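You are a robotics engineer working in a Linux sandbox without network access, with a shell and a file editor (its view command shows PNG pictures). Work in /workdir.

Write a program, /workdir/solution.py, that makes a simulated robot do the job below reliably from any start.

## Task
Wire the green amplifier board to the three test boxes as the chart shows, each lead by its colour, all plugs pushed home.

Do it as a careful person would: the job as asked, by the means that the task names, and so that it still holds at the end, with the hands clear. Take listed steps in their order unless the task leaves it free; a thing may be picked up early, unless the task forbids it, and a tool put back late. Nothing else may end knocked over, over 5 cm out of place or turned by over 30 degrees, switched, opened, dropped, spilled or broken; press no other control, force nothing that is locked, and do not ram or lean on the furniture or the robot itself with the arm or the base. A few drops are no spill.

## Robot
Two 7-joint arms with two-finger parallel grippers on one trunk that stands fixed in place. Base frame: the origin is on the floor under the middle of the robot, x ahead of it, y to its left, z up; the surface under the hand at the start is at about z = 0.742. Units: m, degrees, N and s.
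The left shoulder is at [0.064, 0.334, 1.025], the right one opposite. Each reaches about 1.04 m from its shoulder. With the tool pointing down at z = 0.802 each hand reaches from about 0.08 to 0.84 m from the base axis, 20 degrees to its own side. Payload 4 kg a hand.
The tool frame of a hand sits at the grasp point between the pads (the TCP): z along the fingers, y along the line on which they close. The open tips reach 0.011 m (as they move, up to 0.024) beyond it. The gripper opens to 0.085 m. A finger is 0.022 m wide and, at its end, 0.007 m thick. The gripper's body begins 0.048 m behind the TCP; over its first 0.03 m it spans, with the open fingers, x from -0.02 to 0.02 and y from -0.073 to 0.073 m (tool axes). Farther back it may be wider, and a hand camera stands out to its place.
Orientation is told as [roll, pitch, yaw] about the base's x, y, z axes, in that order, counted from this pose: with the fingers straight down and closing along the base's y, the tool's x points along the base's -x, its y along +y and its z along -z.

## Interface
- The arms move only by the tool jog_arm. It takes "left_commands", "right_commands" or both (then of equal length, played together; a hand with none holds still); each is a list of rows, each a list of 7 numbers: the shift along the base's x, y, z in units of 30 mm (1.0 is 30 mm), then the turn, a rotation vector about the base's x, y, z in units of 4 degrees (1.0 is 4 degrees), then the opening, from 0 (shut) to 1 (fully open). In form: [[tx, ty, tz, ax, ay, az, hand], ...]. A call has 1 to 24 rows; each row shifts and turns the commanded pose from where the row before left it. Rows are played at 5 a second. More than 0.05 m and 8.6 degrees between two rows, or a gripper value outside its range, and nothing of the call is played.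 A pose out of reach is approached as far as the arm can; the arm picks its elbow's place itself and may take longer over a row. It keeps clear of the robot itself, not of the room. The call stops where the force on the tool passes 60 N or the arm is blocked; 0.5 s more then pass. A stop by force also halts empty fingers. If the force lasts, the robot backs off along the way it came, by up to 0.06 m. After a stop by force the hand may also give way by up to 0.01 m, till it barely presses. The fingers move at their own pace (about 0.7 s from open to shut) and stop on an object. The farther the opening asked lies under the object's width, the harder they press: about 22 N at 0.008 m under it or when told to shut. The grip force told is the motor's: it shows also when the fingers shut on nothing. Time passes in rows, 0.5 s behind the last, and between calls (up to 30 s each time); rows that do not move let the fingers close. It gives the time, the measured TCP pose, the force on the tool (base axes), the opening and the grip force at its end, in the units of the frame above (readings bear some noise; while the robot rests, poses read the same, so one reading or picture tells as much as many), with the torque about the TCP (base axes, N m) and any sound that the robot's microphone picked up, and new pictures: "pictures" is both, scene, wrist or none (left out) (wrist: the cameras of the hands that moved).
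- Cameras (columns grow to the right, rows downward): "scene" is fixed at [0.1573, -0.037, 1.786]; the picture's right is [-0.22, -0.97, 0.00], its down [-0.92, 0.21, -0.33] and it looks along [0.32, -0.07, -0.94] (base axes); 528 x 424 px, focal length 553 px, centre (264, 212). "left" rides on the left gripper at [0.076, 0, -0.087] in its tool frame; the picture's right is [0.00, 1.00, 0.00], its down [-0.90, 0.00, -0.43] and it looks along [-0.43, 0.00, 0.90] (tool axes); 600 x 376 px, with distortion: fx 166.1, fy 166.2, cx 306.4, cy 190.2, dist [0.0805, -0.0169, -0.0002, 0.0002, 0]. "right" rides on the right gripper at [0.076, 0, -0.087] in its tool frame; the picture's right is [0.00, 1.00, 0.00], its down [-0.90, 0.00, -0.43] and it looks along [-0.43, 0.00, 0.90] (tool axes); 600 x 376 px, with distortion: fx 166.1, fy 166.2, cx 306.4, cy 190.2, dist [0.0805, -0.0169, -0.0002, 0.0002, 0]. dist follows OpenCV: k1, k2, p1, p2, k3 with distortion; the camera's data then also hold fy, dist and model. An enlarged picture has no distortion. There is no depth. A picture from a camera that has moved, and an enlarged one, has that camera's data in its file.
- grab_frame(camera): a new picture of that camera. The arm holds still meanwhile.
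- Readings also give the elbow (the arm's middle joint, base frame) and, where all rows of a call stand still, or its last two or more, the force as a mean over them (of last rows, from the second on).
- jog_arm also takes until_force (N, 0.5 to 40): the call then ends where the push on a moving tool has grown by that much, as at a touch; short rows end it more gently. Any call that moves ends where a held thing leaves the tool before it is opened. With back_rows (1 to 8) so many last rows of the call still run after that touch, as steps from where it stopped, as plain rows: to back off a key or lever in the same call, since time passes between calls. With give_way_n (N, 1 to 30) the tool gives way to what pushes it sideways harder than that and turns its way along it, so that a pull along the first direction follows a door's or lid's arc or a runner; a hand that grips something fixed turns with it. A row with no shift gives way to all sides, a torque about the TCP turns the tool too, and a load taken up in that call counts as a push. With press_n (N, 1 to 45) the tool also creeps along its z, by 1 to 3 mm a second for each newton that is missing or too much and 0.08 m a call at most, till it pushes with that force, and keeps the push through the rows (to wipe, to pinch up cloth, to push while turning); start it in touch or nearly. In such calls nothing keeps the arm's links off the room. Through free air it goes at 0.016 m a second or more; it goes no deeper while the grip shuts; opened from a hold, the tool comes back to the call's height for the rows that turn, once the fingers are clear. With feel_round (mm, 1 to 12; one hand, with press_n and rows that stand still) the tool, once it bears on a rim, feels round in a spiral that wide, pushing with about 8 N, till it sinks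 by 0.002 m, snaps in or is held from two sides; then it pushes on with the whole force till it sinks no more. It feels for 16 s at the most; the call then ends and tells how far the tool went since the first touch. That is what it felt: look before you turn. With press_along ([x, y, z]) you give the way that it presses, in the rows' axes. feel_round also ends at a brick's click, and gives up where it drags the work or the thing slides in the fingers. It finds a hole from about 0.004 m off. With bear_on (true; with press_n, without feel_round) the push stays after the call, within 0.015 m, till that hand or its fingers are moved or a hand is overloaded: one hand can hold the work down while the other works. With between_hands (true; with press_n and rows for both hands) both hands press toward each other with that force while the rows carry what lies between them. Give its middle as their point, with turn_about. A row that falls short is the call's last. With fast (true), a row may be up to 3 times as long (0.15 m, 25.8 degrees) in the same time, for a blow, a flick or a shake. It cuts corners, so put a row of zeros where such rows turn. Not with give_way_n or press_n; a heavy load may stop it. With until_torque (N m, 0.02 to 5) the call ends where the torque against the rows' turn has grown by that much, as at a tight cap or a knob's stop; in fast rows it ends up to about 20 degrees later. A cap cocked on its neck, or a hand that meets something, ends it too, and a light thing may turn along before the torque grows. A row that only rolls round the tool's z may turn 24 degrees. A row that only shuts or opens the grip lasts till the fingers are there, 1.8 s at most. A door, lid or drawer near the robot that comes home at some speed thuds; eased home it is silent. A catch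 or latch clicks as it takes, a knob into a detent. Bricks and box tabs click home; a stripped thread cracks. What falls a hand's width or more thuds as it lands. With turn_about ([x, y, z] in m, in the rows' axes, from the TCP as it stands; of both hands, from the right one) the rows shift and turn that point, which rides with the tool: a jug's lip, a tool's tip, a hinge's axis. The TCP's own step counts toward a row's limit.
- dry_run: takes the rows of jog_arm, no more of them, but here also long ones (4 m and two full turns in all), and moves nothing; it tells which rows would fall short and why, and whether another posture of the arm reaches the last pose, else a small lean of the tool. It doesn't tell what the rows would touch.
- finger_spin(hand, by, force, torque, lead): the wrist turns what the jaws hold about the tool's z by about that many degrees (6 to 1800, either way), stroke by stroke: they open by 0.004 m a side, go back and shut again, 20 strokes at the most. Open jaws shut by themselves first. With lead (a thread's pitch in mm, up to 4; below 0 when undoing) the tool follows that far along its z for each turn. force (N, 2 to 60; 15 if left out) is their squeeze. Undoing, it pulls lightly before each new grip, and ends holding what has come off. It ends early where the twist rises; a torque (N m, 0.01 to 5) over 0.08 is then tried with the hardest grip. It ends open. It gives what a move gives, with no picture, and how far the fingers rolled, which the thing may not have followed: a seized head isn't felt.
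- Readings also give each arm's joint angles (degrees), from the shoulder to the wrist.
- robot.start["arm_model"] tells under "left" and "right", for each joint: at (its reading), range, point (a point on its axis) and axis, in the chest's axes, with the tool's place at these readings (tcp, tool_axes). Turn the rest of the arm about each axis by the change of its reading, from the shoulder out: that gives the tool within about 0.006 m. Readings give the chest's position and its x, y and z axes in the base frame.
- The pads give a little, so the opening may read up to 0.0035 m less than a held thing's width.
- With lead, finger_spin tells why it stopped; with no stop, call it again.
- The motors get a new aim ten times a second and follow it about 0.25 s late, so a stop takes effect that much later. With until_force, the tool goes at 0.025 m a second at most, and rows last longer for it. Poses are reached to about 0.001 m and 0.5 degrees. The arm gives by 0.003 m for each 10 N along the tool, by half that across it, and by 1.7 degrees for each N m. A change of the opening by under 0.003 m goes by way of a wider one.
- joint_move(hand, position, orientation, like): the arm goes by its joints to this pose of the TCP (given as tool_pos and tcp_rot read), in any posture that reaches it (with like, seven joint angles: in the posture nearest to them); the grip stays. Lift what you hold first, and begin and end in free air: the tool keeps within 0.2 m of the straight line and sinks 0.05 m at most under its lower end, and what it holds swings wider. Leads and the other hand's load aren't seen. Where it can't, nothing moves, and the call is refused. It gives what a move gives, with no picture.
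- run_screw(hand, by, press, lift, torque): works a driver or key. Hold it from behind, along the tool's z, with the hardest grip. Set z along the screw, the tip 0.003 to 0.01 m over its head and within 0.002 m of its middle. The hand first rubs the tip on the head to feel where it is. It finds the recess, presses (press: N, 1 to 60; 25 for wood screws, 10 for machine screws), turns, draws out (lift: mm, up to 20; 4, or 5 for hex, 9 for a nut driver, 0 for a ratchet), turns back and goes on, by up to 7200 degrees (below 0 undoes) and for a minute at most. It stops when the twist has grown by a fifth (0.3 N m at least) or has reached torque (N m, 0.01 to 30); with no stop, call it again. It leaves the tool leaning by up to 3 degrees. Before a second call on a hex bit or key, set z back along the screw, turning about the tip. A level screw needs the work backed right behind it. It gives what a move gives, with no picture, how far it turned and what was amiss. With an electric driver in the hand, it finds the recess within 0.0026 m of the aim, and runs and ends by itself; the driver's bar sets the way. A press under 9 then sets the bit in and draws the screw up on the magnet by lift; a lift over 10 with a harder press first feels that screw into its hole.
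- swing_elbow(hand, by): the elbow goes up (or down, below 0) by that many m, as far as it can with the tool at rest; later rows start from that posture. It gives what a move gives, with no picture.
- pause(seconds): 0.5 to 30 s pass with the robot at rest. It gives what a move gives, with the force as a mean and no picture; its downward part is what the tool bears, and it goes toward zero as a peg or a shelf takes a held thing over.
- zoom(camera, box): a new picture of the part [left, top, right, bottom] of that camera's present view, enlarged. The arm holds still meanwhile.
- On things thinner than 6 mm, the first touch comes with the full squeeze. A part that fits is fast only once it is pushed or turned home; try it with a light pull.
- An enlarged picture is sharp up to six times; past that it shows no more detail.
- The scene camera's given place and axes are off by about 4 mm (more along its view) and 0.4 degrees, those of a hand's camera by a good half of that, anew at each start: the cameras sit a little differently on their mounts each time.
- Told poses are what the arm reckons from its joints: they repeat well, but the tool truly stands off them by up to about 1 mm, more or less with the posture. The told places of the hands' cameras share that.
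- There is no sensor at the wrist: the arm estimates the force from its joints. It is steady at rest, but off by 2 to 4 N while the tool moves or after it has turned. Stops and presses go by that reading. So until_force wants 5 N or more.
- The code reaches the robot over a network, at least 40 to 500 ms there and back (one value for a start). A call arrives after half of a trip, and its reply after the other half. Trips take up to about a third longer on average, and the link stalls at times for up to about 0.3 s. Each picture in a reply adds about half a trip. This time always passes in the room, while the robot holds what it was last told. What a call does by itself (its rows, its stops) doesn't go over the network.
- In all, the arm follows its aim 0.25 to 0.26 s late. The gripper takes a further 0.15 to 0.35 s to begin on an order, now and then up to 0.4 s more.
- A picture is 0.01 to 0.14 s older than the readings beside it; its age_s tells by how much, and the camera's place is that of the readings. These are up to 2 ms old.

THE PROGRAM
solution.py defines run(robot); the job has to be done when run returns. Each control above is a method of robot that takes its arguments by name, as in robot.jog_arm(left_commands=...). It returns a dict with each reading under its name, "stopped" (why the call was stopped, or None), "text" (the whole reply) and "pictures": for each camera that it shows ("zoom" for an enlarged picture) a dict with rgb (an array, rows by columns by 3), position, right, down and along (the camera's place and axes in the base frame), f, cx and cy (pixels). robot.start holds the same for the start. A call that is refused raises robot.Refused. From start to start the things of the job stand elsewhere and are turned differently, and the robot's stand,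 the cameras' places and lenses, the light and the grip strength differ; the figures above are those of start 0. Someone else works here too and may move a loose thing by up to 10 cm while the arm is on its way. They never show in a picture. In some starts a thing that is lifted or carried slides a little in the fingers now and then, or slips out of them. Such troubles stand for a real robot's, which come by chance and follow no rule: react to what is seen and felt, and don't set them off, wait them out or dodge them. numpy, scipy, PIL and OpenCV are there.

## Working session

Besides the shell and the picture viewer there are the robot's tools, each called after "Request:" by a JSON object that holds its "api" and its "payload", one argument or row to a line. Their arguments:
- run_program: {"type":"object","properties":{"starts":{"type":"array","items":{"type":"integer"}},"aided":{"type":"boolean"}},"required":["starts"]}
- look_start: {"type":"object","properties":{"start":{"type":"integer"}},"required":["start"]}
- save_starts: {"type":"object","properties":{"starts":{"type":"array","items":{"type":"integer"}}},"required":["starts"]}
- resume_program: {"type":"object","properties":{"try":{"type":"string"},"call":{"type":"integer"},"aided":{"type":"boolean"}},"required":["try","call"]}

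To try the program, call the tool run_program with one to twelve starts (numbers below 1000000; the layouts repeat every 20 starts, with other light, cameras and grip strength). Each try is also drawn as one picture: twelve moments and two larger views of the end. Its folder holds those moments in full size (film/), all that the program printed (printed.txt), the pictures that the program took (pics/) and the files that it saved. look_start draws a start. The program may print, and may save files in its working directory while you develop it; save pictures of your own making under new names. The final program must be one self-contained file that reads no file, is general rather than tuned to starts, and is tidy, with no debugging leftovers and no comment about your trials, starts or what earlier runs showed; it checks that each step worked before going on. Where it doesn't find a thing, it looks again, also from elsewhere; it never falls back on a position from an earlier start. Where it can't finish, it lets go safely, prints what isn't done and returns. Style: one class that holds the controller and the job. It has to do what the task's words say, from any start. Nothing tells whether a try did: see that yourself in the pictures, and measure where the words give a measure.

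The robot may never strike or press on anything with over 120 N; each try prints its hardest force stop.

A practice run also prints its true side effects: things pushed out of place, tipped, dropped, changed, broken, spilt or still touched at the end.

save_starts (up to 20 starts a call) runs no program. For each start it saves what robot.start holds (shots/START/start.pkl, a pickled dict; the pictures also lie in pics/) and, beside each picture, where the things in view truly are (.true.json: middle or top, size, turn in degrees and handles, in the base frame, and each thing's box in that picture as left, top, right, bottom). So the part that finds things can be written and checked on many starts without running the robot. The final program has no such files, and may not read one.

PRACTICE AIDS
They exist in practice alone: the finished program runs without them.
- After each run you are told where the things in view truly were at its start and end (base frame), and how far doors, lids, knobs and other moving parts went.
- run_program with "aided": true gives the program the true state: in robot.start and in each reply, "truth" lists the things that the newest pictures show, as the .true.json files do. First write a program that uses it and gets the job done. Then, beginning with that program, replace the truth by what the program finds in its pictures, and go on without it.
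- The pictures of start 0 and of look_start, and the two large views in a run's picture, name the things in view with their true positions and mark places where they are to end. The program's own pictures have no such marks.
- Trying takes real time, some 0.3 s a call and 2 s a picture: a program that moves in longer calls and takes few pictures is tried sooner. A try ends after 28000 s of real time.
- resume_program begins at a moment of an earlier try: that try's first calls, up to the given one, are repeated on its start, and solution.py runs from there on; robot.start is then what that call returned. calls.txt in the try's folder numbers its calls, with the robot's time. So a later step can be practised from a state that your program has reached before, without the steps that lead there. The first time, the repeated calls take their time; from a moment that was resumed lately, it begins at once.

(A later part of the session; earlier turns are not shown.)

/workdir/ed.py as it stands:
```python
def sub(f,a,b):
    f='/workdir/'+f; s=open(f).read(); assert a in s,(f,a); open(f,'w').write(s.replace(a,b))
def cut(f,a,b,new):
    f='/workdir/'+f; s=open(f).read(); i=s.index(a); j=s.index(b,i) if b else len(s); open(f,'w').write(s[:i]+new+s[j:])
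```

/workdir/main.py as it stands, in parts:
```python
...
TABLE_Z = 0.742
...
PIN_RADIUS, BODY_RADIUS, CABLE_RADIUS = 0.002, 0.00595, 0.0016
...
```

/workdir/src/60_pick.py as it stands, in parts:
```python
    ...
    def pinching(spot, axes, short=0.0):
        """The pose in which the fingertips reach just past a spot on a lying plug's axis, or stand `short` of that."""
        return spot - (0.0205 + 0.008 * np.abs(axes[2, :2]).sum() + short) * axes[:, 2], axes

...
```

```bash
cd /workdir && cat src/50_plugs.py src/60_pick.py
```

```text
    # ------------------------------------------------------------------ finding plugs

    @staticmethod
    def unit(vectors):
        return vectors / np.linalg.norm(vectors, axis=-1, keepdims=True)

    @staticmethod
    def likeness(picture, colour):
        """For each pixel, from 0 to 1, how well it suits a lead of this colour."""
        image = np.log(cv2.GaussianBlur(picture["rgb"].astype(np.float32), (0, 0), 1.0) + 6)
        red, green, blue = image.transpose(2, 0, 1)
        brightest, darkest = image.max(axis=2), image.min(axis=2)
        light = brightest - np.percentile(brightest, 85)
        tint = brightest - darkest
        margin = {"red": (red - np.maximum(green, blue) - 0.45) / 0.25,
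                  "yellow": (np.minimum(red, green) - blue - 0.45) / 0.3,
                  "green": (green - np.maximum(red, blue) - 0.18) / 0.17,
                  "blue": (blue - np.maximum(red, green) - 0.22) / 0.18,
                  "black": np.minimum((-light - 0.55) / 0.3, (0.55 - tint) / 0.2),
                  "white": np.minimum((light + 0.9) / 0.3, (0.3 - tint) / 0.1)}[colour]
        return np.clip(margin, 0, 1)

    @staticmethod
    def gradients(image, blur):
        """Products xx, xy and yy of the colour gradient, scaled so that they don't depend on the blur."""
        smooth = cv2.GaussianBlur(np.sqrt(image.astype(np.float32)), (0, 0), blur)
        gx, gy = (cv2.Sobel(smooth, cv2.CV_32F, *order, scale=blur / 8) for order in ((1, 0), (0, 1)))
        return np.dstack([(gx * gx).sum(axis=2), (gx * gy).sum(axis=2), (gy * gy).sum(axis=2)])

    @staticmethod
    def outline(gripped=False):
        """Short strokes on a plug's outline, as (along the axis, to the side, toward the eye) from its middle."""
        tip, front, back = -BODY / 2 - PIN, -BODY / 2, BODY / 2
        around = np.radians(np.linspace(-65, 65, 17))
        arc = np.c_[0 * around, np.sin(around), np.cos(around)]
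        lines = [(tip, 0, 0) + 0.0009 * arc[2::4], (front, 0, 0) + BODY_RADIUS * arc,
                 (back - 0.0004, 0, 0) + BODY_RADIUS * arc[::4]]
        flanks = (((tip + 0.0003, 0.001), (tip + 0.0025, PIN_RADIUS), 2),
                  ((tip + 0.003, PIN_RADIUS), (front - 0.005, PIN_RADIUS), 5),
                  ((front + 0.001, BODY_RADIUS), (front + 0.007 if gripped else back - 0.001, BODY_RADIUS), 9),
                  ((back + 0.003, 0.00355), (back + TAIL, 0.0025), 6),
                  ((back + TAIL + 0.001, CABLE_RADIUS), (back + TAIL + 0.007, CABLE_RADIUS), 3))
        lines += [np.linspace((*start, 0), (*end, 0), count) * (1, side, 1)
                  for start, end, count in flanks for side in (-1, 1)]
        return np.concatenate([np.stack([line[:-1], line[1:]], axis=1) for line in lines])

    def plug_scores(self, picture, gradients, likeness, strokes, middles, ways, faint):
        """How well plugs at these poses fit a picture; edges count fully when they are well above `faint`."""
        side = self.unit(np.cross(ways, picture["position"] - middles))
        frames = np.stack([ways, side, np.cross(side, ways)], axis=1)
        ends = middles[:, None, None] + strokes @ frames[:, None]
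        dx, dy = self.unit(np.diff(self.project(picture, ends), axis=2)[:, :, 0] + 1e-9).transpose(2, 0, 1)
        products, inside = self.sample(picture, ends.mean(axis=2), gradients)
        xx, xy, yy = products.transpose(2, 0, 1)
        across = np.sqrt(np.maximum(xx * dy * dy - 2 * xy * dx * dy + yy * dx * dx, 0))
        along = np.sqrt(np.maximum(xx * dx * dx + 2 * xy * dx * dy + yy * dy * dy, 0))
        shape = (inside * (across - along) / (across + along + faint)).mean(axis=1)
        within = [(s, y, 0.005) for s in (-0.012, -0.004, 0.004, 0.011) for y in (-0.003, 0, 0.003)]
        within += [(s, 0, 0.002) for s in (0.019, 0.023, 0.028)]
        beside = [(s, y * sign, 0) for s, y in ((-0.022, 0.005), (-0.028, 0.005), (0.022, 0.006), (0.029, 0.005))
                  for sign in (-1, 1)]
        skin, backdrop = (self.sample(picture, middles[:, None] + np.array(spots) @ frames, likeness)[0].mean(axis=1)
                          for spots in (within, beside))
        return shape * skin * (1 - 0.25 * backdrop)

    def plug_rater(self, pictures, colour, near, blur, faint, gripped=False):
        """A function that scores poses (middles, ways) of a plug in each of the pictures."""
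        strokes, views = self.outline(gripped), []
        for picture in pictures:
            scale = picture["f"] / np.linalg.norm(near - picture["position"])
            likeness = np.maximum(self.likeness(picture, colour), 0.6 * gripped)
            views.append((picture, self.gradients(picture["rgb"], max(1.0, blur * scale)), likeness))
        return lambda middles, ways: np.array([self.plug_scores(*view, strokes, middles, ways, faint) for view in views])

    def fit_plug(self, pictures, colour, guess, shift, turn, gripped=False):
        """The pose near the guess that best fits all pictures. The rows of `shift` and `turn` span its leeway."""
        leeway = np.block([[np.array(shift), np.zeros((len(shift), 3))], [np.zeros((len(turn), 3)), np.array(turn)]])
        mean, spread = np.zeros(len(leeway)), np.eye(len(leeway))

        def poses(steps):
            values = np.r_[guess.middle, guess.way] + steps @ leeway
            return values[:, :3], self.unit(values[:, 3:])

        for blur, faint, rounds in ((0.0009, 0.6, 7), (0.0002, 1.5, 12)):
            rate = self.plug_rater(pictures, colour, guess.middle, blur, faint, gripped)
            for _ in range(rounds):
                steps = self.random.multivariate_normal(mean, spread, 300)
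                best = steps[np.argsort(0.001 * (steps ** 2).sum(axis=1) - rate(*poses(steps)).mean(axis=0))[:30]]
                spread = 0.25 * spread + 0.75 * (best - mean).T @ (best - mean) / len(best)
                mean = best.mean(axis=0)
            spread = 2 * spread
        middles, ways = poses(mean[None])
        score = self.plug_rater(pictures, colour, guess.middle, 0.0002, 0.25, gripped)(middles, ways).min()
        return Plug(score, middles[0], ways[0])

    def triangulate_plug(self, sights, colour, centre, reach):
        """The plug within `reach` of the centre that best fits two sights: (picture, rough poses in it)."""
        pictures = [picture for picture, _ in sights]
        rate = self.plug_rater(pictures, colour, centre, 0.0009, 0.6)
        depths, tips = (values.reshape(-1, 1) for values in
                        np.meshgrid(np.arange(-reach, reach, 0.002), np.radians(np.arange(-60, 61, 12))))
        rough = []
        for picture, guesses in sights:
            for guess in guesses:
                ray = self.unit(guess.middle - picture["position"])
                middles = guess.middle + ((centre - guess.middle) @ ray + depths) * ray
                ways = np.cos(tips) * self.unit(guess.way - (guess.way @ ray) * ray) + np.sin(tips) * ray
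                scores = rate(middles, ways).min(axis=0)
                rough.append(Plug(scores.max(), middles[scores.argmax()], ways[scores.argmax()]))
        fits = [self.fit_plug(pictures, colour, guess, np.eye(3) * 0.002, np.eye(3) * 0.1)
                for guess in self.distinct(rough, 0.004)[:2]]
        return max(fits, key=lambda fit: fit.score, default=Plug(0.0, centre, UP))

    @staticmethod
    def distinct(plugs, apart):
        """The plugs, best first, without those that lie close to a better one and point the same way."""
        kept = []
        for plug in sorted(plugs, key=lambda plug: -plug.score):
            if all(np.linalg.norm(plug.middle - known.middle) > apart or plug.way @ known.way < 0.9 for known in kept):
                kept.append(plug)
        return kept

    def scan_plugs(self, picture, colour, points, turns, count):
        """Rough poses of plugs that lie in a plane, given as a 1 mm grid, turned from its first axis by `turns`."""
        flat, inside = self.sample(picture, points)
        likeness = self.sample(picture, points, self.likeness(picture, colour))[0] * inside
        if likeness.sum() < 100:
            return []
        xx, xy, yy = self.gradients(flat, 1.0).transpose(2, 0, 1)
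        edges = [cv2.GaussianBlur(part * inside / (xx + yy + 0.1), (0, 0), 0.6) for part in (yy - xx, 2 * xy)]
        strokes = self.outline()[..., :2] * 1000
        body = np.array([[s, y] for s in range(-12, 13) for y in range(-4, 5)])
        scores = []
        for turn in turns:
            rotation = np.array([[np.cos(turn), np.sin(turn)], [-np.sin(turn), np.cos(turn)]])
            steps = np.diff(strokes @ rotation, axis=1)[:, 0]
            angles = 2 * np.arctan2(steps[:, 1], steps[:, 0])
            kernels = np.zeros((3, 71, 71), np.float32)
            for kernel, places, weights in zip(kernels, (strokes.mean(axis=1),) * 2 + (body,),
                                               (-np.cos(angles), -np.sin(angles), 1.0)):
                np.add.at(kernel, tuple(np.round(places @ rotation + 35).astype(int).T), weights / len(places))
            first, second, skin = (cv2.filter2D(image, -1, kernel) for image, kernel in zip(edges + [likeness], kernels))
            scores.append((first + second) * skin)
        score, best_turn = np.max(scores, axis=0), np.array(turns)[np.argmax(scores, axis=0)]
        peaks = np.argwhere((score == cv2.dilate(score, np.ones((11, 11)))) & (score > 0.12))
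        axes = np.array([points[1, 0] - points[0, 0], points[0, 1] - points[0, 0]])
        ways = self.unit(np.dstack([np.cos(best_turn), np.sin(best_turn)]) @ axes)
        plugs = [Plug(score[i, j], points[i, j], ways[i, j]) for i, j in peaks]
        return sorted(plugs, key=lambda plug: -plug.score)[:count]

    def fit_lying(self, pictures, colour, guess, propped):
        """Fit a plug that lies level at the guess's height or, if `propped`, may also be raised and tipped."""
        shift, turn = [*np.eye(3)[:2] * 0.002], [np.cross(UP, guess.way) * 0.08]
        if propped:
            shift, turn = shift + [0.007 * self.unit(guess.middle - pictures[0]["position"])], turn + [0.25 * UP]
        return self.fit_plug(pictures, colour, guess, shift, turn)

    def lying_plugs(self, picture, colour, centre, reach, propped=False):
        """The plugs of a colour that lie within `reach` (x, y) of the centre, at about its height; best first."""
        points = self.grid(centre, reach[0] + 0.03, reach[1] + 0.03, 0.001)
        plugs = [max((self.fit_lying([picture], colour, guess._replace(way=sign * guess.way), propped) for sign in (1, -1)),
                     key=lambda fit: fit.score)
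                 for guess in self.scan_plugs(picture, colour, points, np.radians(np.arange(0, 360, 7.5)), 4)]
        return self.distinct([plug for plug in plugs if plug.score > 0.38], 0.009)

    def hanging_guesses(self, picture, colour, centre, reach):
        """Rough poses of plugs that hang, pin down, within `reach` of the centre; they are right but for their depth."""
        ray = centre - picture["position"]
        side = self.unit(np.cross(UP, ray))
        up = self.unit(np.cross(ray, side))
        flat = self.grid((0, 0, 0), reach + 0.03, reach + 0.02, 0.001)
        guesses = []
        for scale in (0.86, 1.0, 1.16):
            for stretch in (1.03, 1.2, 1.55):
                points = picture["position"] + scale * (ray + flat[..., :1] * up / stretch + flat[..., 1:2] * side)
                guesses += self.scan_plugs(picture, colour, points, np.radians(np.arange(-72, 73, 8)), 2)
        distance = np.linalg.norm(ray)
        return self.distinct([guess._replace(middle=picture["position"] + distance * self.unit(guess.middle - picture["position"]))
                              for guess in guesses], 0.004)[:4]

    # ------------------------------------------------------------------ picking a lead up

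    def look_over(self, hand, turn):
        """Take pictures of the hand's side of the table; each turn takes them from another place."""
        beyond, left = [(-0.06, 0.2), (-0.1, 0.26), (0.02, 0.14), (0.08, 0.22)][turn]
        position = self.from_station(beyond, SIDE[hand] * left, TABLE_Z + 0.27)
        self.park(OTHER[hand])
        if self.travel(hand, position, self.easy(hand, position, 10)):
            for left in (0.3, 0.0) if hand == "left" else (-0.26,):
                for beyond in (-0.11, 0.11):
                    centre = self.from_station(beyond, left, TABLE_Z + BODY_RADIUS)
                    self.overview.append((self.look(hand, centre, (0.13, 0.17, 0)), centre))

    def level(self, point):
        """How high over the table a thing lies at this place."""
        beyond, left = self.to_station(point)
        if abs(left) < 0.125 and -0.085 < beyond < 0.025:
            return BOARD_HEIGHT
        return BOX_HEIGHT if abs(left) < 0.135 and 0.045 < beyond < 0.155 else 0.0

    def spot_lead(self, colour):
        """Roughly where a plug of this colour lies, or None. Looks anew, from elsewhere, if the overview shows none."""
        for turn in range(4):
            if not self.overview:
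                for hand in HANDS:
                    self.look_over(hand, turn)
            for propped, height in product((False, True), (0.0, BOARD_HEIGHT, BOX_HEIGHT)):
                plugs = [plug for picture, centre in self.overview if height == 0 or abs(self.to_station(centre)[1]) < 0.1
                         for plug in self.lying_plugs(picture, colour, centre + height * UP, (0.11, 0.15), propped)
                         if (propped or self.level(plug.middle) == height) and self.to_station(plug.middle)[0] < 0.22
                         and self.times_tried(plug.middle, 0.02) < 3]
                if plugs:
                    return max(plugs, key=lambda plug: plug.score - 0.1 * self.times_tried(plug.middle, 0.06))
            self.overview = []
        return None

    def times_tried(self, point, within):
        return sum(np.linalg.norm(point - tried) < within for tried in self.tried_grips)

    def crowding(self, picture, plug, along):
        """What speaks against gripping a lying plug at `along` from its middle."""
        side = self.unit(np.cross(UP, plug.way))
        flat = self.grid((along, 0, 0), 0.012, 0.025, 0.001)
        points = plug.middle + flat[..., :1] * plug.way + flat[..., 1:2] * side
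        shares = [self.sample(picture, points, self.likeness(picture, colour))[0] for colour in COLOURS]
        taken = np.max([share - np.percentile(share, 30) for share in shares], axis=0)
        under_fingers = max(taken[:, 7:18].mean(), taken[:, -18:-7].mean())
        spot = plug.middle + along * plug.way
        beyond, left = self.to_station(spot)
        room = min(np.hypot(max(0, abs(left) - 0.135), max(0, -0.085 - beyond)), left + 0.39, 0.46 - left)
        return (under_fingers + 3 * max(0, 0.07 - room) + 4 * abs(along) - 0.3 * plug.score
                + 0.2 * self.times_tried(spot, 0.004) + 0.1 * self.times_tried(spot, 0.015))

    @staticmethod
    def pinching(spot, axes, short=0.0):
        """The pose in which the fingertips reach just past a spot on a lying plug's axis, or stand `short` of that."""
        return spot - (0.0205 + 0.008 * np.abs(axes[2, :2]).sum() + short) * axes[:, 2], axes

    def pick_attitude(self, hand, spot, way):
        """Fingers down across a plug, turned and tipped so that the arm can take it and lift it; None if it can't."""
        heading = np.degrees(np.arctan2(way[1], way[0]))

        def effort(axes):
            position = self.pinching(spot, axes)[0]
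            for q in self.postures(hand, position, axes)[:1]:
                high = self.follow(hand, q, (position + 0.3 * UP, axes))
                if high is not None and self.clearance(hand, q) > 0.003:
                    return (self.discomfort(hand, q) + self.discomfort(hand, high) + 10 * (1 + axes[2, 2])
                            + 0.15 * np.abs(q - self.joints(hand)).max())
            return np.inf

        for tip in (0, 7, 10, 13, 16, 20):
            off_wall = Rotation.from_rotvec(-tip * np.sign(way[0]) * self.unit(way * (1, 1, 0)), degrees=True).as_matrix()
            choices = [off_wall @ self.attitude(heading + roll, lean) for roll in (0, 180) for lean in (0, -10, 10)]
            efforts = [effort(axes) for axes in choices]
            if min(efforts) < np.inf:
                self.note("tip", tip) if tip else None
                return choices[np.argmin(efforts)]
        return None

    def pick(self, colour):
        """Find the lead, take it across one of its plugs and lift it clear. Returns whether a hand has it."""
        rough = self.spot_lead(colour)
        if rough is None:
            return False
        hand = "left" if self.to_station(rough.middle)[1] > 0 else "right"
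        self.park(OTHER[hand])
        self.opening[hand] = 0.019 / 0.085
        position = rough.middle + 0.16 * UP
        position[1] = max(position[1], self.wall_y + 0.13)
        if not self.travel(hand, position, self.easy(hand, position, 0)):
            self.tried_grips.append(rough.middle)
            return False
        picture = self.look(hand, rough.middle, (0.075, 0.075, 0))
        plugs = (self.lying_plugs(picture, colour, rough.middle, (0.06, 0.06), rough.way[2] != 0)
                 or self.lying_plugs(picture, colour, rough.middle, (0.06, 0.06), True))
        if not plugs:
            self.tried_grips.append(rough.middle)
            return False
        plug, along = min(product(plugs, (0, -0.005, 0.005, -0.01, 0.01, -0.015, 0.015)),
                          key=lambda grip: self.crowding(picture, *grip))
        self.tried_grips.append(plug.middle + along * plug.way)
        if not self.take_lying(hand, colour, plug, along, picture):
            return False
        self.tried_grips = []
        if not (self.shift(hand, 0.06 * UP, step=0.012) and self.rise(hand, 0.34, step=0.025)):
            return False
        return self.lift_high(hand)

    def take_lying(self, hand, colour, plug, along, first_picture):
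        """Come down over a lying plug, look at it once more, and grip it at `along` from its middle."""
        spot = plug.middle + along * plug.way
        axes = self.pick_attitude(hand, spot, plug.way)
        if axes is None or not (self.travel(hand, *self.pinching(spot, axes, 0.125))
                                and self.jog({hand: self.pinching(spot, axes, 0.055)})):
            return False
        propped = plug.way[2] != 0
        pictures = [self.look(hand, plug.middle, (0.04, 0.04, 0))] + [first_picture] * int(propped)
        plug = self.fit_lying(pictures, colour, plug, propped)
        self.note("lying", plug, along)
        if plug.score < 0.3:
            return False
        goal = self.pinching(plug.middle + along * plug.way, axes)[0]
        self.jog({hand: (goal - 0.02 * axes[:, 2], axes)}, 0.01, until_force=10)
        self.jog({hand: (goal + 0.004 * propped * axes[:, 2], axes)}, 0.005, until_force=8)
        if self.pose(hand)[0][2] > goal[2] + 0.002:
            return False
        if not 0.009 < self.grip(hand, 0) < 0.0135:
            self.grip(hand, 0.019)
            return False
        self.holds[hand], self.in_hand[hand] = "across", (axes.T @ (plug.middle - goal), axes.T @ plug.way)
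        return True
```

```bash
cd /workdir && cat src/70_take.py src/80_plug.py
```

```text
    # ------------------------------------------------------------------ getting both plugs upright in the hands

    def meeting_place(self):
        """Where a plug is to hang when a hand takes it: over the free table beside the board."""
        return np.array([0.52, self.station[0][1] + 0.19, TABLE_Z + 0.18])

    @staticmethod
    def tcp_for(plug, axes):
        """Where the tool stands to hold a plug with the front of its body clear of the fingertips."""
        return plug.middle + 0.009 * plug.way - 0.012 * axes[:, 2]

    @staticmethod
    def aligning(start, end):
        """The least turn from one direction into another."""
        axis = np.cross(start, end)
        sine = np.linalg.norm(axis) + 1e-9
        return Rotation.from_rotvec(axis / sine * np.arctan2(sine, start @ end)).as_matrix()

    def carrying(self, hand, position, roll=0, lean=60):
        """The attitude at a place in which the cable leaves the held plug away from the hand."""
        if self.holds[hand] != "across":
            return self.easy(hand, position, 15, roll)
        axes = self.easy(hand, position, lean, roll + 15 * (hand == "right"))
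        return axes if self.in_hand[hand][1][0] > 0 else axes * (-1, -1, 1)

    def hanging_pose(self, hand, roll=0):
        """The pose in which the holding hand lets the lead's other plug hang at the meeting place."""
        place = self.meeting_place()
        axes = self.carrying(hand, place, roll)
        middle, way = self.in_hand[hand]
        ahead = self.unit(axes @ way * (1, 1, 0))
        hang = 0.025 * ahead - 0.32 * UP if self.holds[hand] == "across" else 0.04 * ahead - 0.232 * UP
        return place - hang - axes @ middle, axes

    def lift_high(self, hand):
        """Raise a lead that was just picked up till it hangs clear of all that stands on the table."""
        (x, y, _), axes = self.pose(hand)
        position = np.array([np.clip(x, 0.46, 0.58), max(y, self.wall_y + 0.19), TABLE_Z + 0.49])
        leaning = self.attitude(self.azimuth(hand, position), 25)[:, 2]
        return (self.travel(hand, position, self.aligning(axes[:, 2], leaning) @ axes, step=0.025)
                or self.travel(hand, position, self.easy(hand, position, 25), step=0.025))

    def taking(self, hand, plug, roll=0, lean=LEAN):
        """The pose just short of an upright plug, and the one in which the fingers hold it."""
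        axes = self.easy(hand, plug.middle, lean, roll + 30 * (hand == "right"))
        axes = self.aligning(UP, self.unit(plug.way - 0.5 * (plug.way @ axes[:, 1]) * axes[:, 1])) @ axes
        goal = self.tcp_for(plug, axes)
        return (goal - 0.05 * np.cross(axes[:, 1], plug.way), axes), (goal, axes)

    def find_hanging(self, hand, colour):
        """Measure the hanging plug from two sides, with the fingers out of the way; None if it isn't seen."""
        place, sights = self.meeting_place(), []
        goal, axes = self.taking(hand, Plug(0.0, place, UP))[1]
        self.grip(hand, 0.005)
        for back, aside, up in ((0.07, 0.07, 0.07), (0.07, -0.05, 0.07), (0.07, 0.09, 0.04), (0.07, -0.07, 0.04),
                                (0.08, 0.05, 0.11), (0.08, -0.04, 0.11), (0.07, 0.07, 0.07)):
            position = goal - back * np.cross(axes[:, 1], UP) + aside * SIDE[hand] * axes[:, 1] + up * UP
            if self.holds[OTHER[hand]] and self.travel(hand, position, axes):
                picture = self.look(hand, place, (0.035, 0.035, 0.06))
                sights.append((picture, self.hanging_guesses(picture, colour, place, 0.05)))
                if len(sights) > 1:
                    plug = self.triangulate_plug(sights[-2:], colour, place, 0.06)
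                    self.note("hanging", plug, plug.middle - place)
                    if plug.score > 0.29:
                        return plug
        return None

    def keep_grip(self, hand, plug):
        """Remember how the plug sits in the hand; the fingers have pressed it into the plane between them."""
        position, axes = self.pose(hand)
        self.in_hand[hand] = (axes.T @ (plug.middle - position) * (1, 0, 1), self.unit(axes.T @ plug.way * (1, 0, 1)))

    def check_grip(self, hand, colour, picture):
        """Measure the held plug in a picture of that hand. Returns whether it sits fit for plugging in."""
        position, axes = self.pose(hand)
        middle, way = position + axes @ self.in_hand[hand][0], axes @ self.in_hand[hand][1]
        across = np.cross(axes[:, 1], way)
        plug = max((self.fit_plug([picture], colour, Plug(0, middle + slid * way, way),
                                  [0.003 * way, 0.003 * across, 0.001 * axes[:, 1]], [0.06 * across, 0.01 * axes[:, 1]], True)
                    for slid in (0, -0.006, 0.006)), key=lambda fit: fit.score)
        middle, way = axes.T @ (plug.middle - position), axes.T @ plug.way
        lean = np.degrees(np.arctan2(-way[0], -way[2]))
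        sticks_out = (np.array([0.011, 0, 0.024]) - middle) @ way + BODY / 2
        self.note("grip", hand, plug.score, middle, way, lean, sticks_out, "was", *self.in_hand[hand])
        self.in_hand[hand] = (middle, way)
        fit = plug.score > 0.25 and abs(lean - LEAN) < 15 and 0.002 < sticks_out < 0.02
        self.holds[hand] = "upright" if fit else "askew"
        return fit

    def take_hanging(self, hand, colour, attempt):
        """Let the other hand's lead hang, and take its free plug. Returns whether that worked."""
        holder = OTHER[hand]
        rolls = (0, -25, 25, 0, 25, -25, 0)[attempt % 5:]
        if not any(self.travel(holder, *self.hanging_pose(holder, roll), step=0.025) for roll in rolls):
            return False
        plug = self.find_hanging(hand, colour)
        if plug is None or not self.holds[holder]:
            return False

        def effort(choice):
            q, cost = self.joints(hand), 0.0
            for pose in (*self.taking(hand, plug, *choice), self.beside(hand, hand)):
                q = self.follow(hand, q, pose)
                if q is None:
                    return np.inf
                cost += 0.5 * self.discomfort(hand, q) + 4 * max(0, 0.3 - q[5])
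            roll, off = abs(choice[0]), abs(choice[1] - LEAN)
            return cost + 0.003 * roll + 0.02 * off + 2 * (off > 12)

        choice = min(((roll, LEAN + more) for roll in range(-60, 61, 20) for more in (0, -5, 5, -10, 10, 18, 25)), key=effort)
        before, goal = self.taking(hand, plug, *choice)
        self.note("take", choice, effort(choice))
        self.opening[hand] = 0.6
        if effort(choice) == np.inf or not self.jog({hand: before}, 0.025):
            return False
        if self.jog({hand: goal}, 0.012) and 0.0095 < self.grip(hand, 0) < 0.0135:
            self.keep_grip(hand, plug)
            self.check_grip(hand, colour, self.look(hand, plug.middle, (0.008, 0.008, 0.033)))
            return self.side_by_side(hand)
        self.grip(hand, 0.05)
        self.jog({hand: before})
        return False

    def beside(self, hand, lower):
        """A hand's pose while both hold the lead: each is ahead of the other, so that the cable can't hook on them."""
        position = self.meeting_place() + ((-0.03, 0.05, 0) if hand == "left" else (0.1, -0.06, 0))
        if hand == lower:
            return position + 0.04 * UP, self.easy(hand, position, 25, 15 * (hand == "right"))
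        return position + 0.1 * UP, self.carrying(hand, position)

    def side_by_side(self, lower):
        """Bring the hands together over the meeting place, the lead slack between them."""
        return self.carry({hand: self.beside(hand, lower) for hand in HANDS}, 0.022)

    def let_hang(self, hand):
        """Let go of this hand's plug so that it hangs from the other hand."""
        position, axes = self.hanging_pose(OTHER[hand])
        aside = position + ((-0.02, 0.16, -0.07) if hand == "left" else (0.14, -0.07, -0.07))
        if not self.carry({OTHER[hand]: (position, axes), hand: (aside, self.carrying(hand, aside))}, 0.022, until_force=15):
            self.side_by_side(hand)
        self.grip(hand, 0.05)
        return self.shift(hand, (0, 0.07 * SIDE[hand], 0.02))

    def lay_down(self, hand):
        """Lower the hand's lead onto the free table, drawing it out on the way, and let go of it there."""
        x, y, _ = self.meeting_place()
        self.park(OTHER[hand])
        self.rise(hand, 0.38, step=0.025)
        for ahead, height in ((0.04, 0.38), (0.04, 0.2), (-0.07, 0.09)):
            position = np.array([x + ahead, y + 0.05, TABLE_Z + height])
            self.travel(hand, position, self.easy(hand, position, 20), step=0.025)
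        self.shift(hand, (TABLE_Z + 0.055 - self.pose(hand)[0][2]) * UP, step=0.005, until_force=8)
        self.grip(hand, 0.05)

    # ------------------------------------------------------------------ plugging in

    def tip(self, hand):
        """Where the tip of the held plug's pin is."""
        middle, way = self.in_hand[hand]
        position, axes = self.pose(hand)
        return position + axes @ (middle - (BODY / 2 + PIN) * way)

    def bring_tip(self, hand, socket, offset, step):
        """Stand the held plug upright with its tip near a socket; the other hand follows if it holds the lead."""
        middle, way = self.in_hand[hand]
        axes = self.easy(hand, socket, LEAN)
        axes = self.aligning(axes @ way, UP) @ axes
        goals = {hand: (socket + offset - axes @ (middle - (BODY / 2 + PIN) * way), axes)}
        if self.holds[OTHER[hand]]:
            position = socket + (0.08, 0.15 * SIDE[OTHER[hand]], 0.14)
            goals[OTHER[hand]] = (position, self.carrying(OTHER[hand], position))
        return self.carry(goals, step)

    @staticmethod
    def meet(sights):
        """The point nearest to the rays (eye, point)."""
        across = [np.eye(3) - np.outer(point - eye, point - eye) / np.sum((point - eye) ** 2) for eye, point in sights]
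        return np.linalg.solve(sum(across), sum(a @ eye for a, (eye, _) in zip(across, sights)))

    def sight_socket(self, picture, socket, reach):
        """The ray (eye, point) on which a picture shows the socket, in a list that is empty if it is hidden, and its score."""
        ring, score = self.find_ring(picture, socket, reach)
        self.note("ring", (ring - socket) * 1000, score)
        seen = score > 0.55 or score > 0.25 and np.linalg.norm(ring - socket) < 0.002
        return [(picture["position"], ring)] * int(seen), score

    def aim(self, hand, colour, name):
        """Bring the held plug over a socket, measuring both anew. Returns the socket's place, or None, and how bare it is."""
        socket, bare = self.sockets[name], 0.0
        side = self.easy(hand, socket, LEAN)[:, 1]
        for ahead, aside in ((0.04, 0), (0.01, 0.03), (0.02, -0.03)):
            if not self.bring_tip(hand, socket, ahead * np.cross(side, UP) + aside * side + 0.085 * UP, 0.025):
                return None, bare
            high, bare = self.sight_socket(self.look(hand, socket, (0.028, 0.028, 0)), socket, 0.017)
            if high:
                socket = high[0][1]
                break
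        if not (self.bring_tip(hand, socket, 0.06 * UP, 0.02) and self.bring_tip(hand, socket, 0.01 * UP, 0.012)):
            return None, bare
        picture = self.look(hand, socket + 0.03 * UP, (0.01, 0.01, 0.036))
        low, score = self.sight_socket(picture, socket, 0.006)
        if low:
            socket = self.meet(high + low) if high else low[0][1]
        self.sockets[name] = np.r_[socket[:2], self.sockets[name][2]]
        ready = self.check_grip(hand, colour, picture) and self.bring_tip(hand, socket, 0.005 * UP, 0.01)
        return socket if ready else None, max(bare, score)

    def brush_cables_off(self, hand, socket):
        """Draw the pin over the panel, across the socket and out to four sides, so that no cable stays under the rim."""
        self.shift(hand, socket + (0.009, 0, 0.005) - self.tip(hand))
        self.shift(hand, -0.008 * UP, step=0.001, until_force=5)
        centre = np.r_[socket[:2], min(self.tip(hand)[2], socket[2]) + 0.0004]
        for way in np.array([(1, 1, 0), (-1, -1, 0), (-1, 1, 0), (1, -1, 0)]) / np.sqrt(2):
            stroke = centre + np.outer(np.linspace(-0.01, 0.027, 9), way)
            places = [self.tip(hand), self.tip(hand) + 0.018 * UP, stroke[0] + 0.018 * UP, stroke[0] + 0.006 * UP,
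                      stroke[0], *stroke]
            self.steps(hand, np.diff(places, axis=0))
        self.shift(hand, 0.018 * UP)
        self.shift(hand, socket + 0.018 * UP - self.tip(hand), step=0.015)
        self.shift(hand, -0.013 * UP, step=0.005)

    def enter(self, hand, colour, socket):
        """Lower the pin into the socket's mouth; where it lands beside it, look again and correct."""
        for _ in range(4):
            self.shift(hand, (socket - self.tip(hand)) * (1, 1, 0) - 0.011 * UP, step=0.002, until_force=9)
            self.note("depth", (socket - self.tip(hand))[2])
            if not self.holds[hand] or (socket - self.tip(hand))[2] > 0.004:
                return bool(self.holds[hand])
            picture = self.look(hand, socket + 0.025 * UP, (0.01, 0.01, 0.032))
            if not self.check_grip(hand, colour, picture):
                return False
            eye, tip = picture["position"], self.tip(hand)
            landed = eye + (tip - eye) * (socket[2] - eye[2]) / (tip[2] - eye[2])
            self.note("missed by", landed - socket, tip - socket)
            middle, way = self.in_hand[hand]
            self.in_hand[hand] = (middle + self.pose(hand)[1].T @ (landed - tip), way)
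            self.shift(hand, 0.004 * UP)
            self.shift(hand, socket + 0.002 * UP - self.tip(hand), step=0.003)
        return False

    def stands_proud(self, hand, colour, socket):
        """How far the plug in a socket is from home, as the hand's camera sees it; None if it shows no plug."""
        picture = self.look(hand, socket + 0.022 * UP, (0.012, 0.012, 0.03))
        side = self.unit(np.cross(UP, socket - picture["position"]))
        plug = max((self.fit_plug([picture], colour, Plug(0, socket + (BODY / 2 + proud) * UP, UP),
                                  [0.002 * UP, 0.0007 * side], [0.02 * side], bool(self.holds[hand]))
                    for proud in (0, 0.004, 0.008)), key=lambda fit: fit.score)
        self.note("stands", plug.score, plug.middle - socket - BODY / 2 * UP)
        return plug.middle[2] - BODY / 2 - socket[2] if plug.score > 0.3 else None

    def press_home(self, hand, colour, socket):
        """Push the entered plug till it snaps in. Returns how far from home it is then seen to be, or None."""
        for force in (21, 27):
            if not self.snapped:
                self.steps(hand, np.zeros((10, 3)), press_n=force, press_along=[0, 0, -1])
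                self.note("pressed", force, (socket - self.tip(hand))[2], self.snapped)
        for _ in range(3):
            if self.force(hand)[2] > 6:
                self.steps(hand, [0.0004 * self.force(hand)[2] * UP])
        return self.stands_proud(hand, colour, socket)

    def plug_in(self, hand, colour, name, attempt):
        """Push the held plug home in a socket and let go. Returns whether it is home; if not, it is drawn out."""
        self.snapped = False
        socket, bare = self.aim(hand, colour, name)
        if socket is not None and (bare < 0.7 or attempt > 0):
            self.brush_cables_off(hand, socket)
        if socket is not None and self.holds[hand] and self.enter(hand, colour, socket):
            proud = self.press_home(hand, colour, socket)
            if self.snapped:
                # A plug that has snapped into a box would lift the box if it were drawn out.
                home = proud is None or proud < 0.0018 or name[0] == "box" or attempt > 2
            else:
                home = proud is not None and proud < 0.0008
            if home:
                self.grip(hand, 0.024)
                self.shift(hand, -0.05 * self.pose(hand)[1][:, 2], step=0.015)
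                self.park(hand)
                return True
        self.rise(hand, 0.125, step=0.005)
        return False

    def unplug(self, hand, colour, name):
        """Take a plug out of its socket again. Returns whether the hand has it."""
        self.park(OTHER[hand])
        self.opening[hand] = 0.024 / 0.085
        plug = Plug(1.0, self.sockets[name] + BODY / 2 * UP, UP)
        axes = self.easy(hand, plug.middle, LEAN)
        goal = self.tcp_for(plug, axes)
        if not (self.travel(hand, goal - 0.14 * axes[:, 2], axes) and self.jog({hand: (goal - 0.04 * axes[:, 2], axes)}, 0.02)
                and self.jog({hand: (goal, axes)}, 0.005, until_force=8)):
            return False
        if not 0.0095 < self.grip(hand, 0) < 0.0135:
            self.grip(hand, 0.024)
            self.shift(hand, -0.05 * axes[:, 2], step=0.015)
            return False
        self.keep_grip(hand, plug)
        self.holds[hand] = "upright"
        self.shift(hand, 0.035 * UP, step=0.003)
        return True

    def note(self, *words):
        pass
```

```bash
cd /workdir && cat src/90_job.py dev.py build.py solution.py
```

```text
    # ------------------------------------------------------------------ the job

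    def next_step(self, colour, board, box, plugged, failures):
        """Do what the lead needs next; `plugged` holds its sockets so far. Returns the step and whether it worked."""
        holders = [hand for hand in HANDS if self.holds[hand]]
        poor = [hand for grip in ("across", "askew") for hand in HANDS if self.holds[hand] == grip]
        if plugged and self.holds["right"] == "upright":
            worked = self.plug_in("right", colour, box, failures["box"])
            plugged += [box] * worked
            return "box", worked
        if plugged:
            self.grip("right", 0.03)
            worked = self.unplug("left", colour, board)
            if worked:
                plugged.clear()
            return "unplug", worked
        if not holders:
            return "pick", self.pick(colour)
        if len(holders) == 1:
            if failures["take"] % 3 == 2:
                self.lay_down(holders[0])
                return "take", False
            return "take", self.take_hanging(OTHER[holders[0]], colour, failures["take"])
        if poor:
            return "let go", self.let_hang(poor[0])
        worked = self.plug_in("left", colour, board, failures["board"])
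        plugged += [board] * worked
        return "board", worked

    def wire(self, colour, board, box):
        """Bring one lead into its two sockets, the board's first. Returns whether both plugs are home."""
        plugged, failures = [], Counter()
        self.tried_grips = []
        for _ in range(40):
            step, worked = self.next_step(colour, board, box, plugged, failures)
            self.note("STEP", colour, step, worked, self.holds)
            if len(plugged) == 2:
                return True
            if not worked:
                failures[step] += 1
                self.overview = []
                for hand in HANDS:
                    if not self.holds[hand]:
                        self.park(hand)
                if failures[step] >= 7:
                    break
        self.let_go(plugged)
        return False

    def let_go(self, plugged):
        """Put down what the hands hold."""
        if all(self.holds.values()):
            self.side_by_side("right")
            self.grip("right", 0.05)
        for hand in HANDS:
            if self.holds[hand] and not plugged:
                self.lay_down(hand)
            self.grip(hand, 0.05)
            self.park(hand)

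    def work(self):
        position, axes = self.pose("right")
        self.travel("right", (position[0], max(position[1], -0.3), 1.12), axes)
        self.park("right")
        if not (self.locate_station() and self.survey()):
            undone = ["all leads: the sockets were not found"]
        elif not (leads := self.read_chart()):
            undone = ["all leads: the chart could not be read"]
        else:
            # From left to right; but a lead that spans the others' sockets would sag onto them, so it comes last.
            leads.sort(key=lambda lead: (abs(lead[1] - lead[2]) > 2, lead[2]))
            undone = [f"the {colour} lead" for colour, board, box in leads
                      if not self.wire(colour, ("board", board), ("box", box))]
        for hand in HANDS:
            self.park(hand)
        print("Not done: " + ", ".join(undone) if undone else "All six leads are plugged in.")


def run(robot):
    Wiring(robot).work()
import sys,pickle,time,os; sys.path.insert(0,'/workdir')
from main import *
np.set_printoptions(precision=4,suppress=True,linewidth=170)
import builtins
_log=None
def log(*a):
    global _log
    if _log is None: _log=open('log.txt','a') if '/runs/' in os.getcwd() or not os.getcwd().startswith('/workdir') else sys.stdout
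    builtins.print(*a,file=_log,flush=True)
class Dev(Wiring):
    verbose=True
    def __init__(s,robot): super().__init__(robot); s.n=0; s.tag=''; s.ncall=0
    def call(s,control,**a):
        r=super().call(control,**a)
        if 'clock' not in r: log('REFUSED',control,r['stopped']); return r
        s.ncall+=1
        if control in('zoom','grab_frame'):
            for k,p in r['pictures'].items():
                p=s.remounted(p,s.mount.get(a['camera'],np.zeros(6))); p['state']={k:v for k,v in s.state.items() if k not in('pictures','arm_model','text')}; p['cam']=a['camera']
                s.n+=1; name=f'p{s.n:03d}_{s.tag}'; p['call']=s.ncall
                pickle.dump(p,open(name+'.pkl','wb')); cv2.imwrite(name+'.png',p['rgb'][...,::-1])
                if s.verbose: log(f'  [{s.ncall}] pic',name,a['camera'])
        elif s.verbose or r['stopped']:
            hs=[h for h in HANDS if h+'_commands' in a or a.get('hand')==h]
            for h in hs: log(f'  [{s.ncall}] t{r["clock"]}',control,h[0],r[h+'_tool_pos'],r[h+'_tcp_rot'],'F',r[h+'_contact_force'],'gap',r[h+'_finger_gap'],'q',[round(x) for x in r[h+'_joint angles']],'STOP '+r['stopped'] if r['stopped'] else '')
        return r
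    def truth(s,name): return [t for t in s.state.get('truth',[]) if t['name']==name]
    def scene(s,c=None,rad=0.15,tag='scene'):
        s.tag=tag
        if c is None: return s.call('grab_frame',camera='scene')
        sc=s.start['pictures']['scene']; u=s.project(sc,c); h=rad*sc['f']/np.linalg.norm(c-sc['position'])
        return s.call('zoom',camera='scene',box=[int(max(0,u[0]-h*1.25)),int(max(0,u[1]-h)),int(min(528,u[0]+h*1.25)),int(min(424,u[1]+h))])
class Fake:
    class Refused(Exception): pass
    def __init__(s,n): s.start=pickle.load(open(f'/workdir/shots/{n}/start.pkl','rb'))
def L(f): return pickle.load(open(f,'rb'))
def up(p,k=1):
    return p
def draw(w,p,pl,im=None,c=(0,255,255),gripped=False):
    if im is None: im=np.ascontiguousarray(p['rgb'][...,::-1])
    side=w.unit(np.cross(pl.way,p['position']-pl.middle)); F=np.stack([pl.way,side,np.cross(side,pl.way)])
    for a,b in w.project(p,pl.middle+w.outline(gripped)@F): cv2.line(im,tuple((a*16).astype(int)),tuple((b*16).astype(int)),c,1,cv2.LINE_AA,4)
    return im
def fmt(x):
    if isinstance(x,Plug): return f'Plug({x.score:.2f},{np.round(x.middle,4)},{np.round(x.way,3)})'
    if isinstance(x,float): return f'{x:.4f}'
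    if isinstance(x,(list,tuple)): return '['+' '.join(fmt(y) for y in x)+']'
    return str(x)
class Run(Dev):
    colour=''
    def note(s,*a): log('NOTE',f'[{s.ncall}]',*[fmt(x) for x in a])
    def call(s,control,**a):
        r=super().call(control,**a)
        if r.get('heard'): log('   HEARD',r['heard'])
        s.dump()
        return r
    def look(s,hand,c,reach):
        s.tag=s.colour[:3]+'_'+sys._getframe(1).f_code.co_name; p=super().look(hand,c,reach)
        T=[t for t in s.truth(s.colour+' plug')]
        if T: log('      truth',[(t['centre'],t.get('tilt'),t.get('yaw')) for t in T])
        return p
    def wire(s,colour,*a):
        s.colour=colour; r=super().wire(colour,*a); print(colour,r,s.state['clock'],end='; '); return r
    def jog(s,goals,*a,**k):
        r=super().jog(goals,*a,**k)
        if not r and 'until_force' not in k and not s.state['stopped']: log('   SHORT',{h:goals[h][0]-s.pose(h)[0] for h in goals},[l for l in s.state['text'].split(chr(10)) if not l.startswith(('left_','right_','clock','chest'))])
        return r
    def dump(s):
        pickle.dump({k:v for k,v in s.__dict__.items() if k not in('robot','state','overview','start','chain')},open(f'state{s.ncall:04d}.pk','wb'))
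        if s.ncall==1: pickle.dump(s.start,open('start.pk','wb'))
def traced(name):
    def f(s,*a,**k):
        if name in('pick','take_hanging','let_hang','plug_in','unplug','lay_down'): log('>>',name,fmt([x for x in a if not isinstance(x,dict)]),f'[{s.ncall}]')
        t0=time.process_time(); r=getattr(Dev,name)(s,*a,**k); log('<<',name,fmt(r),f'cpu {time.process_time()-t0:.1f}'); return r
    setattr(Run,name,f)
for n in('pick','take_hanging','let_hang','plug_in','unplug','lay_down','find_hanging','spot_lead'): traced(n)

def resume(robot,name,call,cls=None):
    import glob
    d='/workdir/runs/'+name; n=int(name.split('start')[1])
    f=Fake(n%20)
    if os.path.exists(d+'/start.pk'): f.start=L(d+'/start.pk')
    w=(cls or Run)(f); w.robot=robot
    st=L(max(x for x in glob.glob(d+'/state*.pk') if int(x[-7:-3])<=call))
    w.__dict__.update(st); w.ncall=call; w.state.update({k:v for k,v in robot.start.items()})
    return w
import glob,sys
src=''.join(open(f).read() for f in sorted(glob.glob('/workdir/src/*.py')))
open('/workdir/main.py','w').write(src)
import sys; sys.path.insert(0,'/workdir')
from dev import *
def run(robot):
    w=resume(robot,'017_start0',323); h='right'; s=w.sockets['box',3]; w.colour='green'
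    def view(tag):
        side=w.easy(h,s,LEAN)[:,1]
        w.bring_tip(h,s,0.04*np.cross(side,UP)+0.085*UP,0.025); w.tag=tag
        Dev.look(w,h,s,(0.07,0.07,0))
    def push(d,reach):
        d=w.unit(np.array([*d,0.]))
        w.bring_tip(h,s,-0.011*d+0.06*UP,0.025); w.bring_tip(h,s,-0.011*d+0.01*UP,0.015); w.bring_tip(h,s,-0.011*d+0.003*UP,0.004)
        w.shift(h,-0.008*UP,step=0.001,until_force=5); log('F touch',w.force(h),w.tip(h)-s)
        w.tag='touch'; Dev.look(w,h,s+0.01*UP,(0.03,0.03,0.03))
        w.shift(h,(reach+0.011)/2*d,step=0.003); log('F',w.force(h),w.tip(h)-s); w.tag='half'; Dev.look(w,h,s+0.01*UP,(0.04,0.04,0.03))
        w.shift(h,(reach+0.011)/2*d,step=0.003); log('F',w.force(h),w.tip(h)-s); w.tag='pushed'; Dev.look(w,h,s+0.01*UP,(0.04,0.04,0.03))
        w.rise(h,0.17,step=0.015)
    w.rise(h,0.17,step=0.015)
    for d,reach in (((1,-1),0.022),((1,0),0.04),((-1,1),0.02),((-1,0),0.022)):
        push(d,reach); view('after')
```

```bash
cd /workdir && PYTHONPATH=. python3 - <<'E'
from ed import *
sub('src/70_take.py','fit = plug.score > 0.25 and','fit = plug.score > 0.2 and')
sub('src/60_pick.py','''        goal = self.pinching(plug.middle + along * plug.way, axes)[0]
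''','''        spot = plug.middle + along * plug.way
        goal = self.pinching(np.r_[spot[:2], max(spot[2], TABLE_Z + BODY_RADIUS)], axes)[0]
''')
E
python3 build.py && printf "import sys; sys.path.insert(0,'/workdir')\nfrom dev import *\ndef run(robot): Run(robot).work()\n" > solution.py && cat solution.py && python3 -c "import main"
```

```text
import sys; sys.path.insert(0,'/workdir')
from dev import *
def run(robot): Run(robot).work()
```

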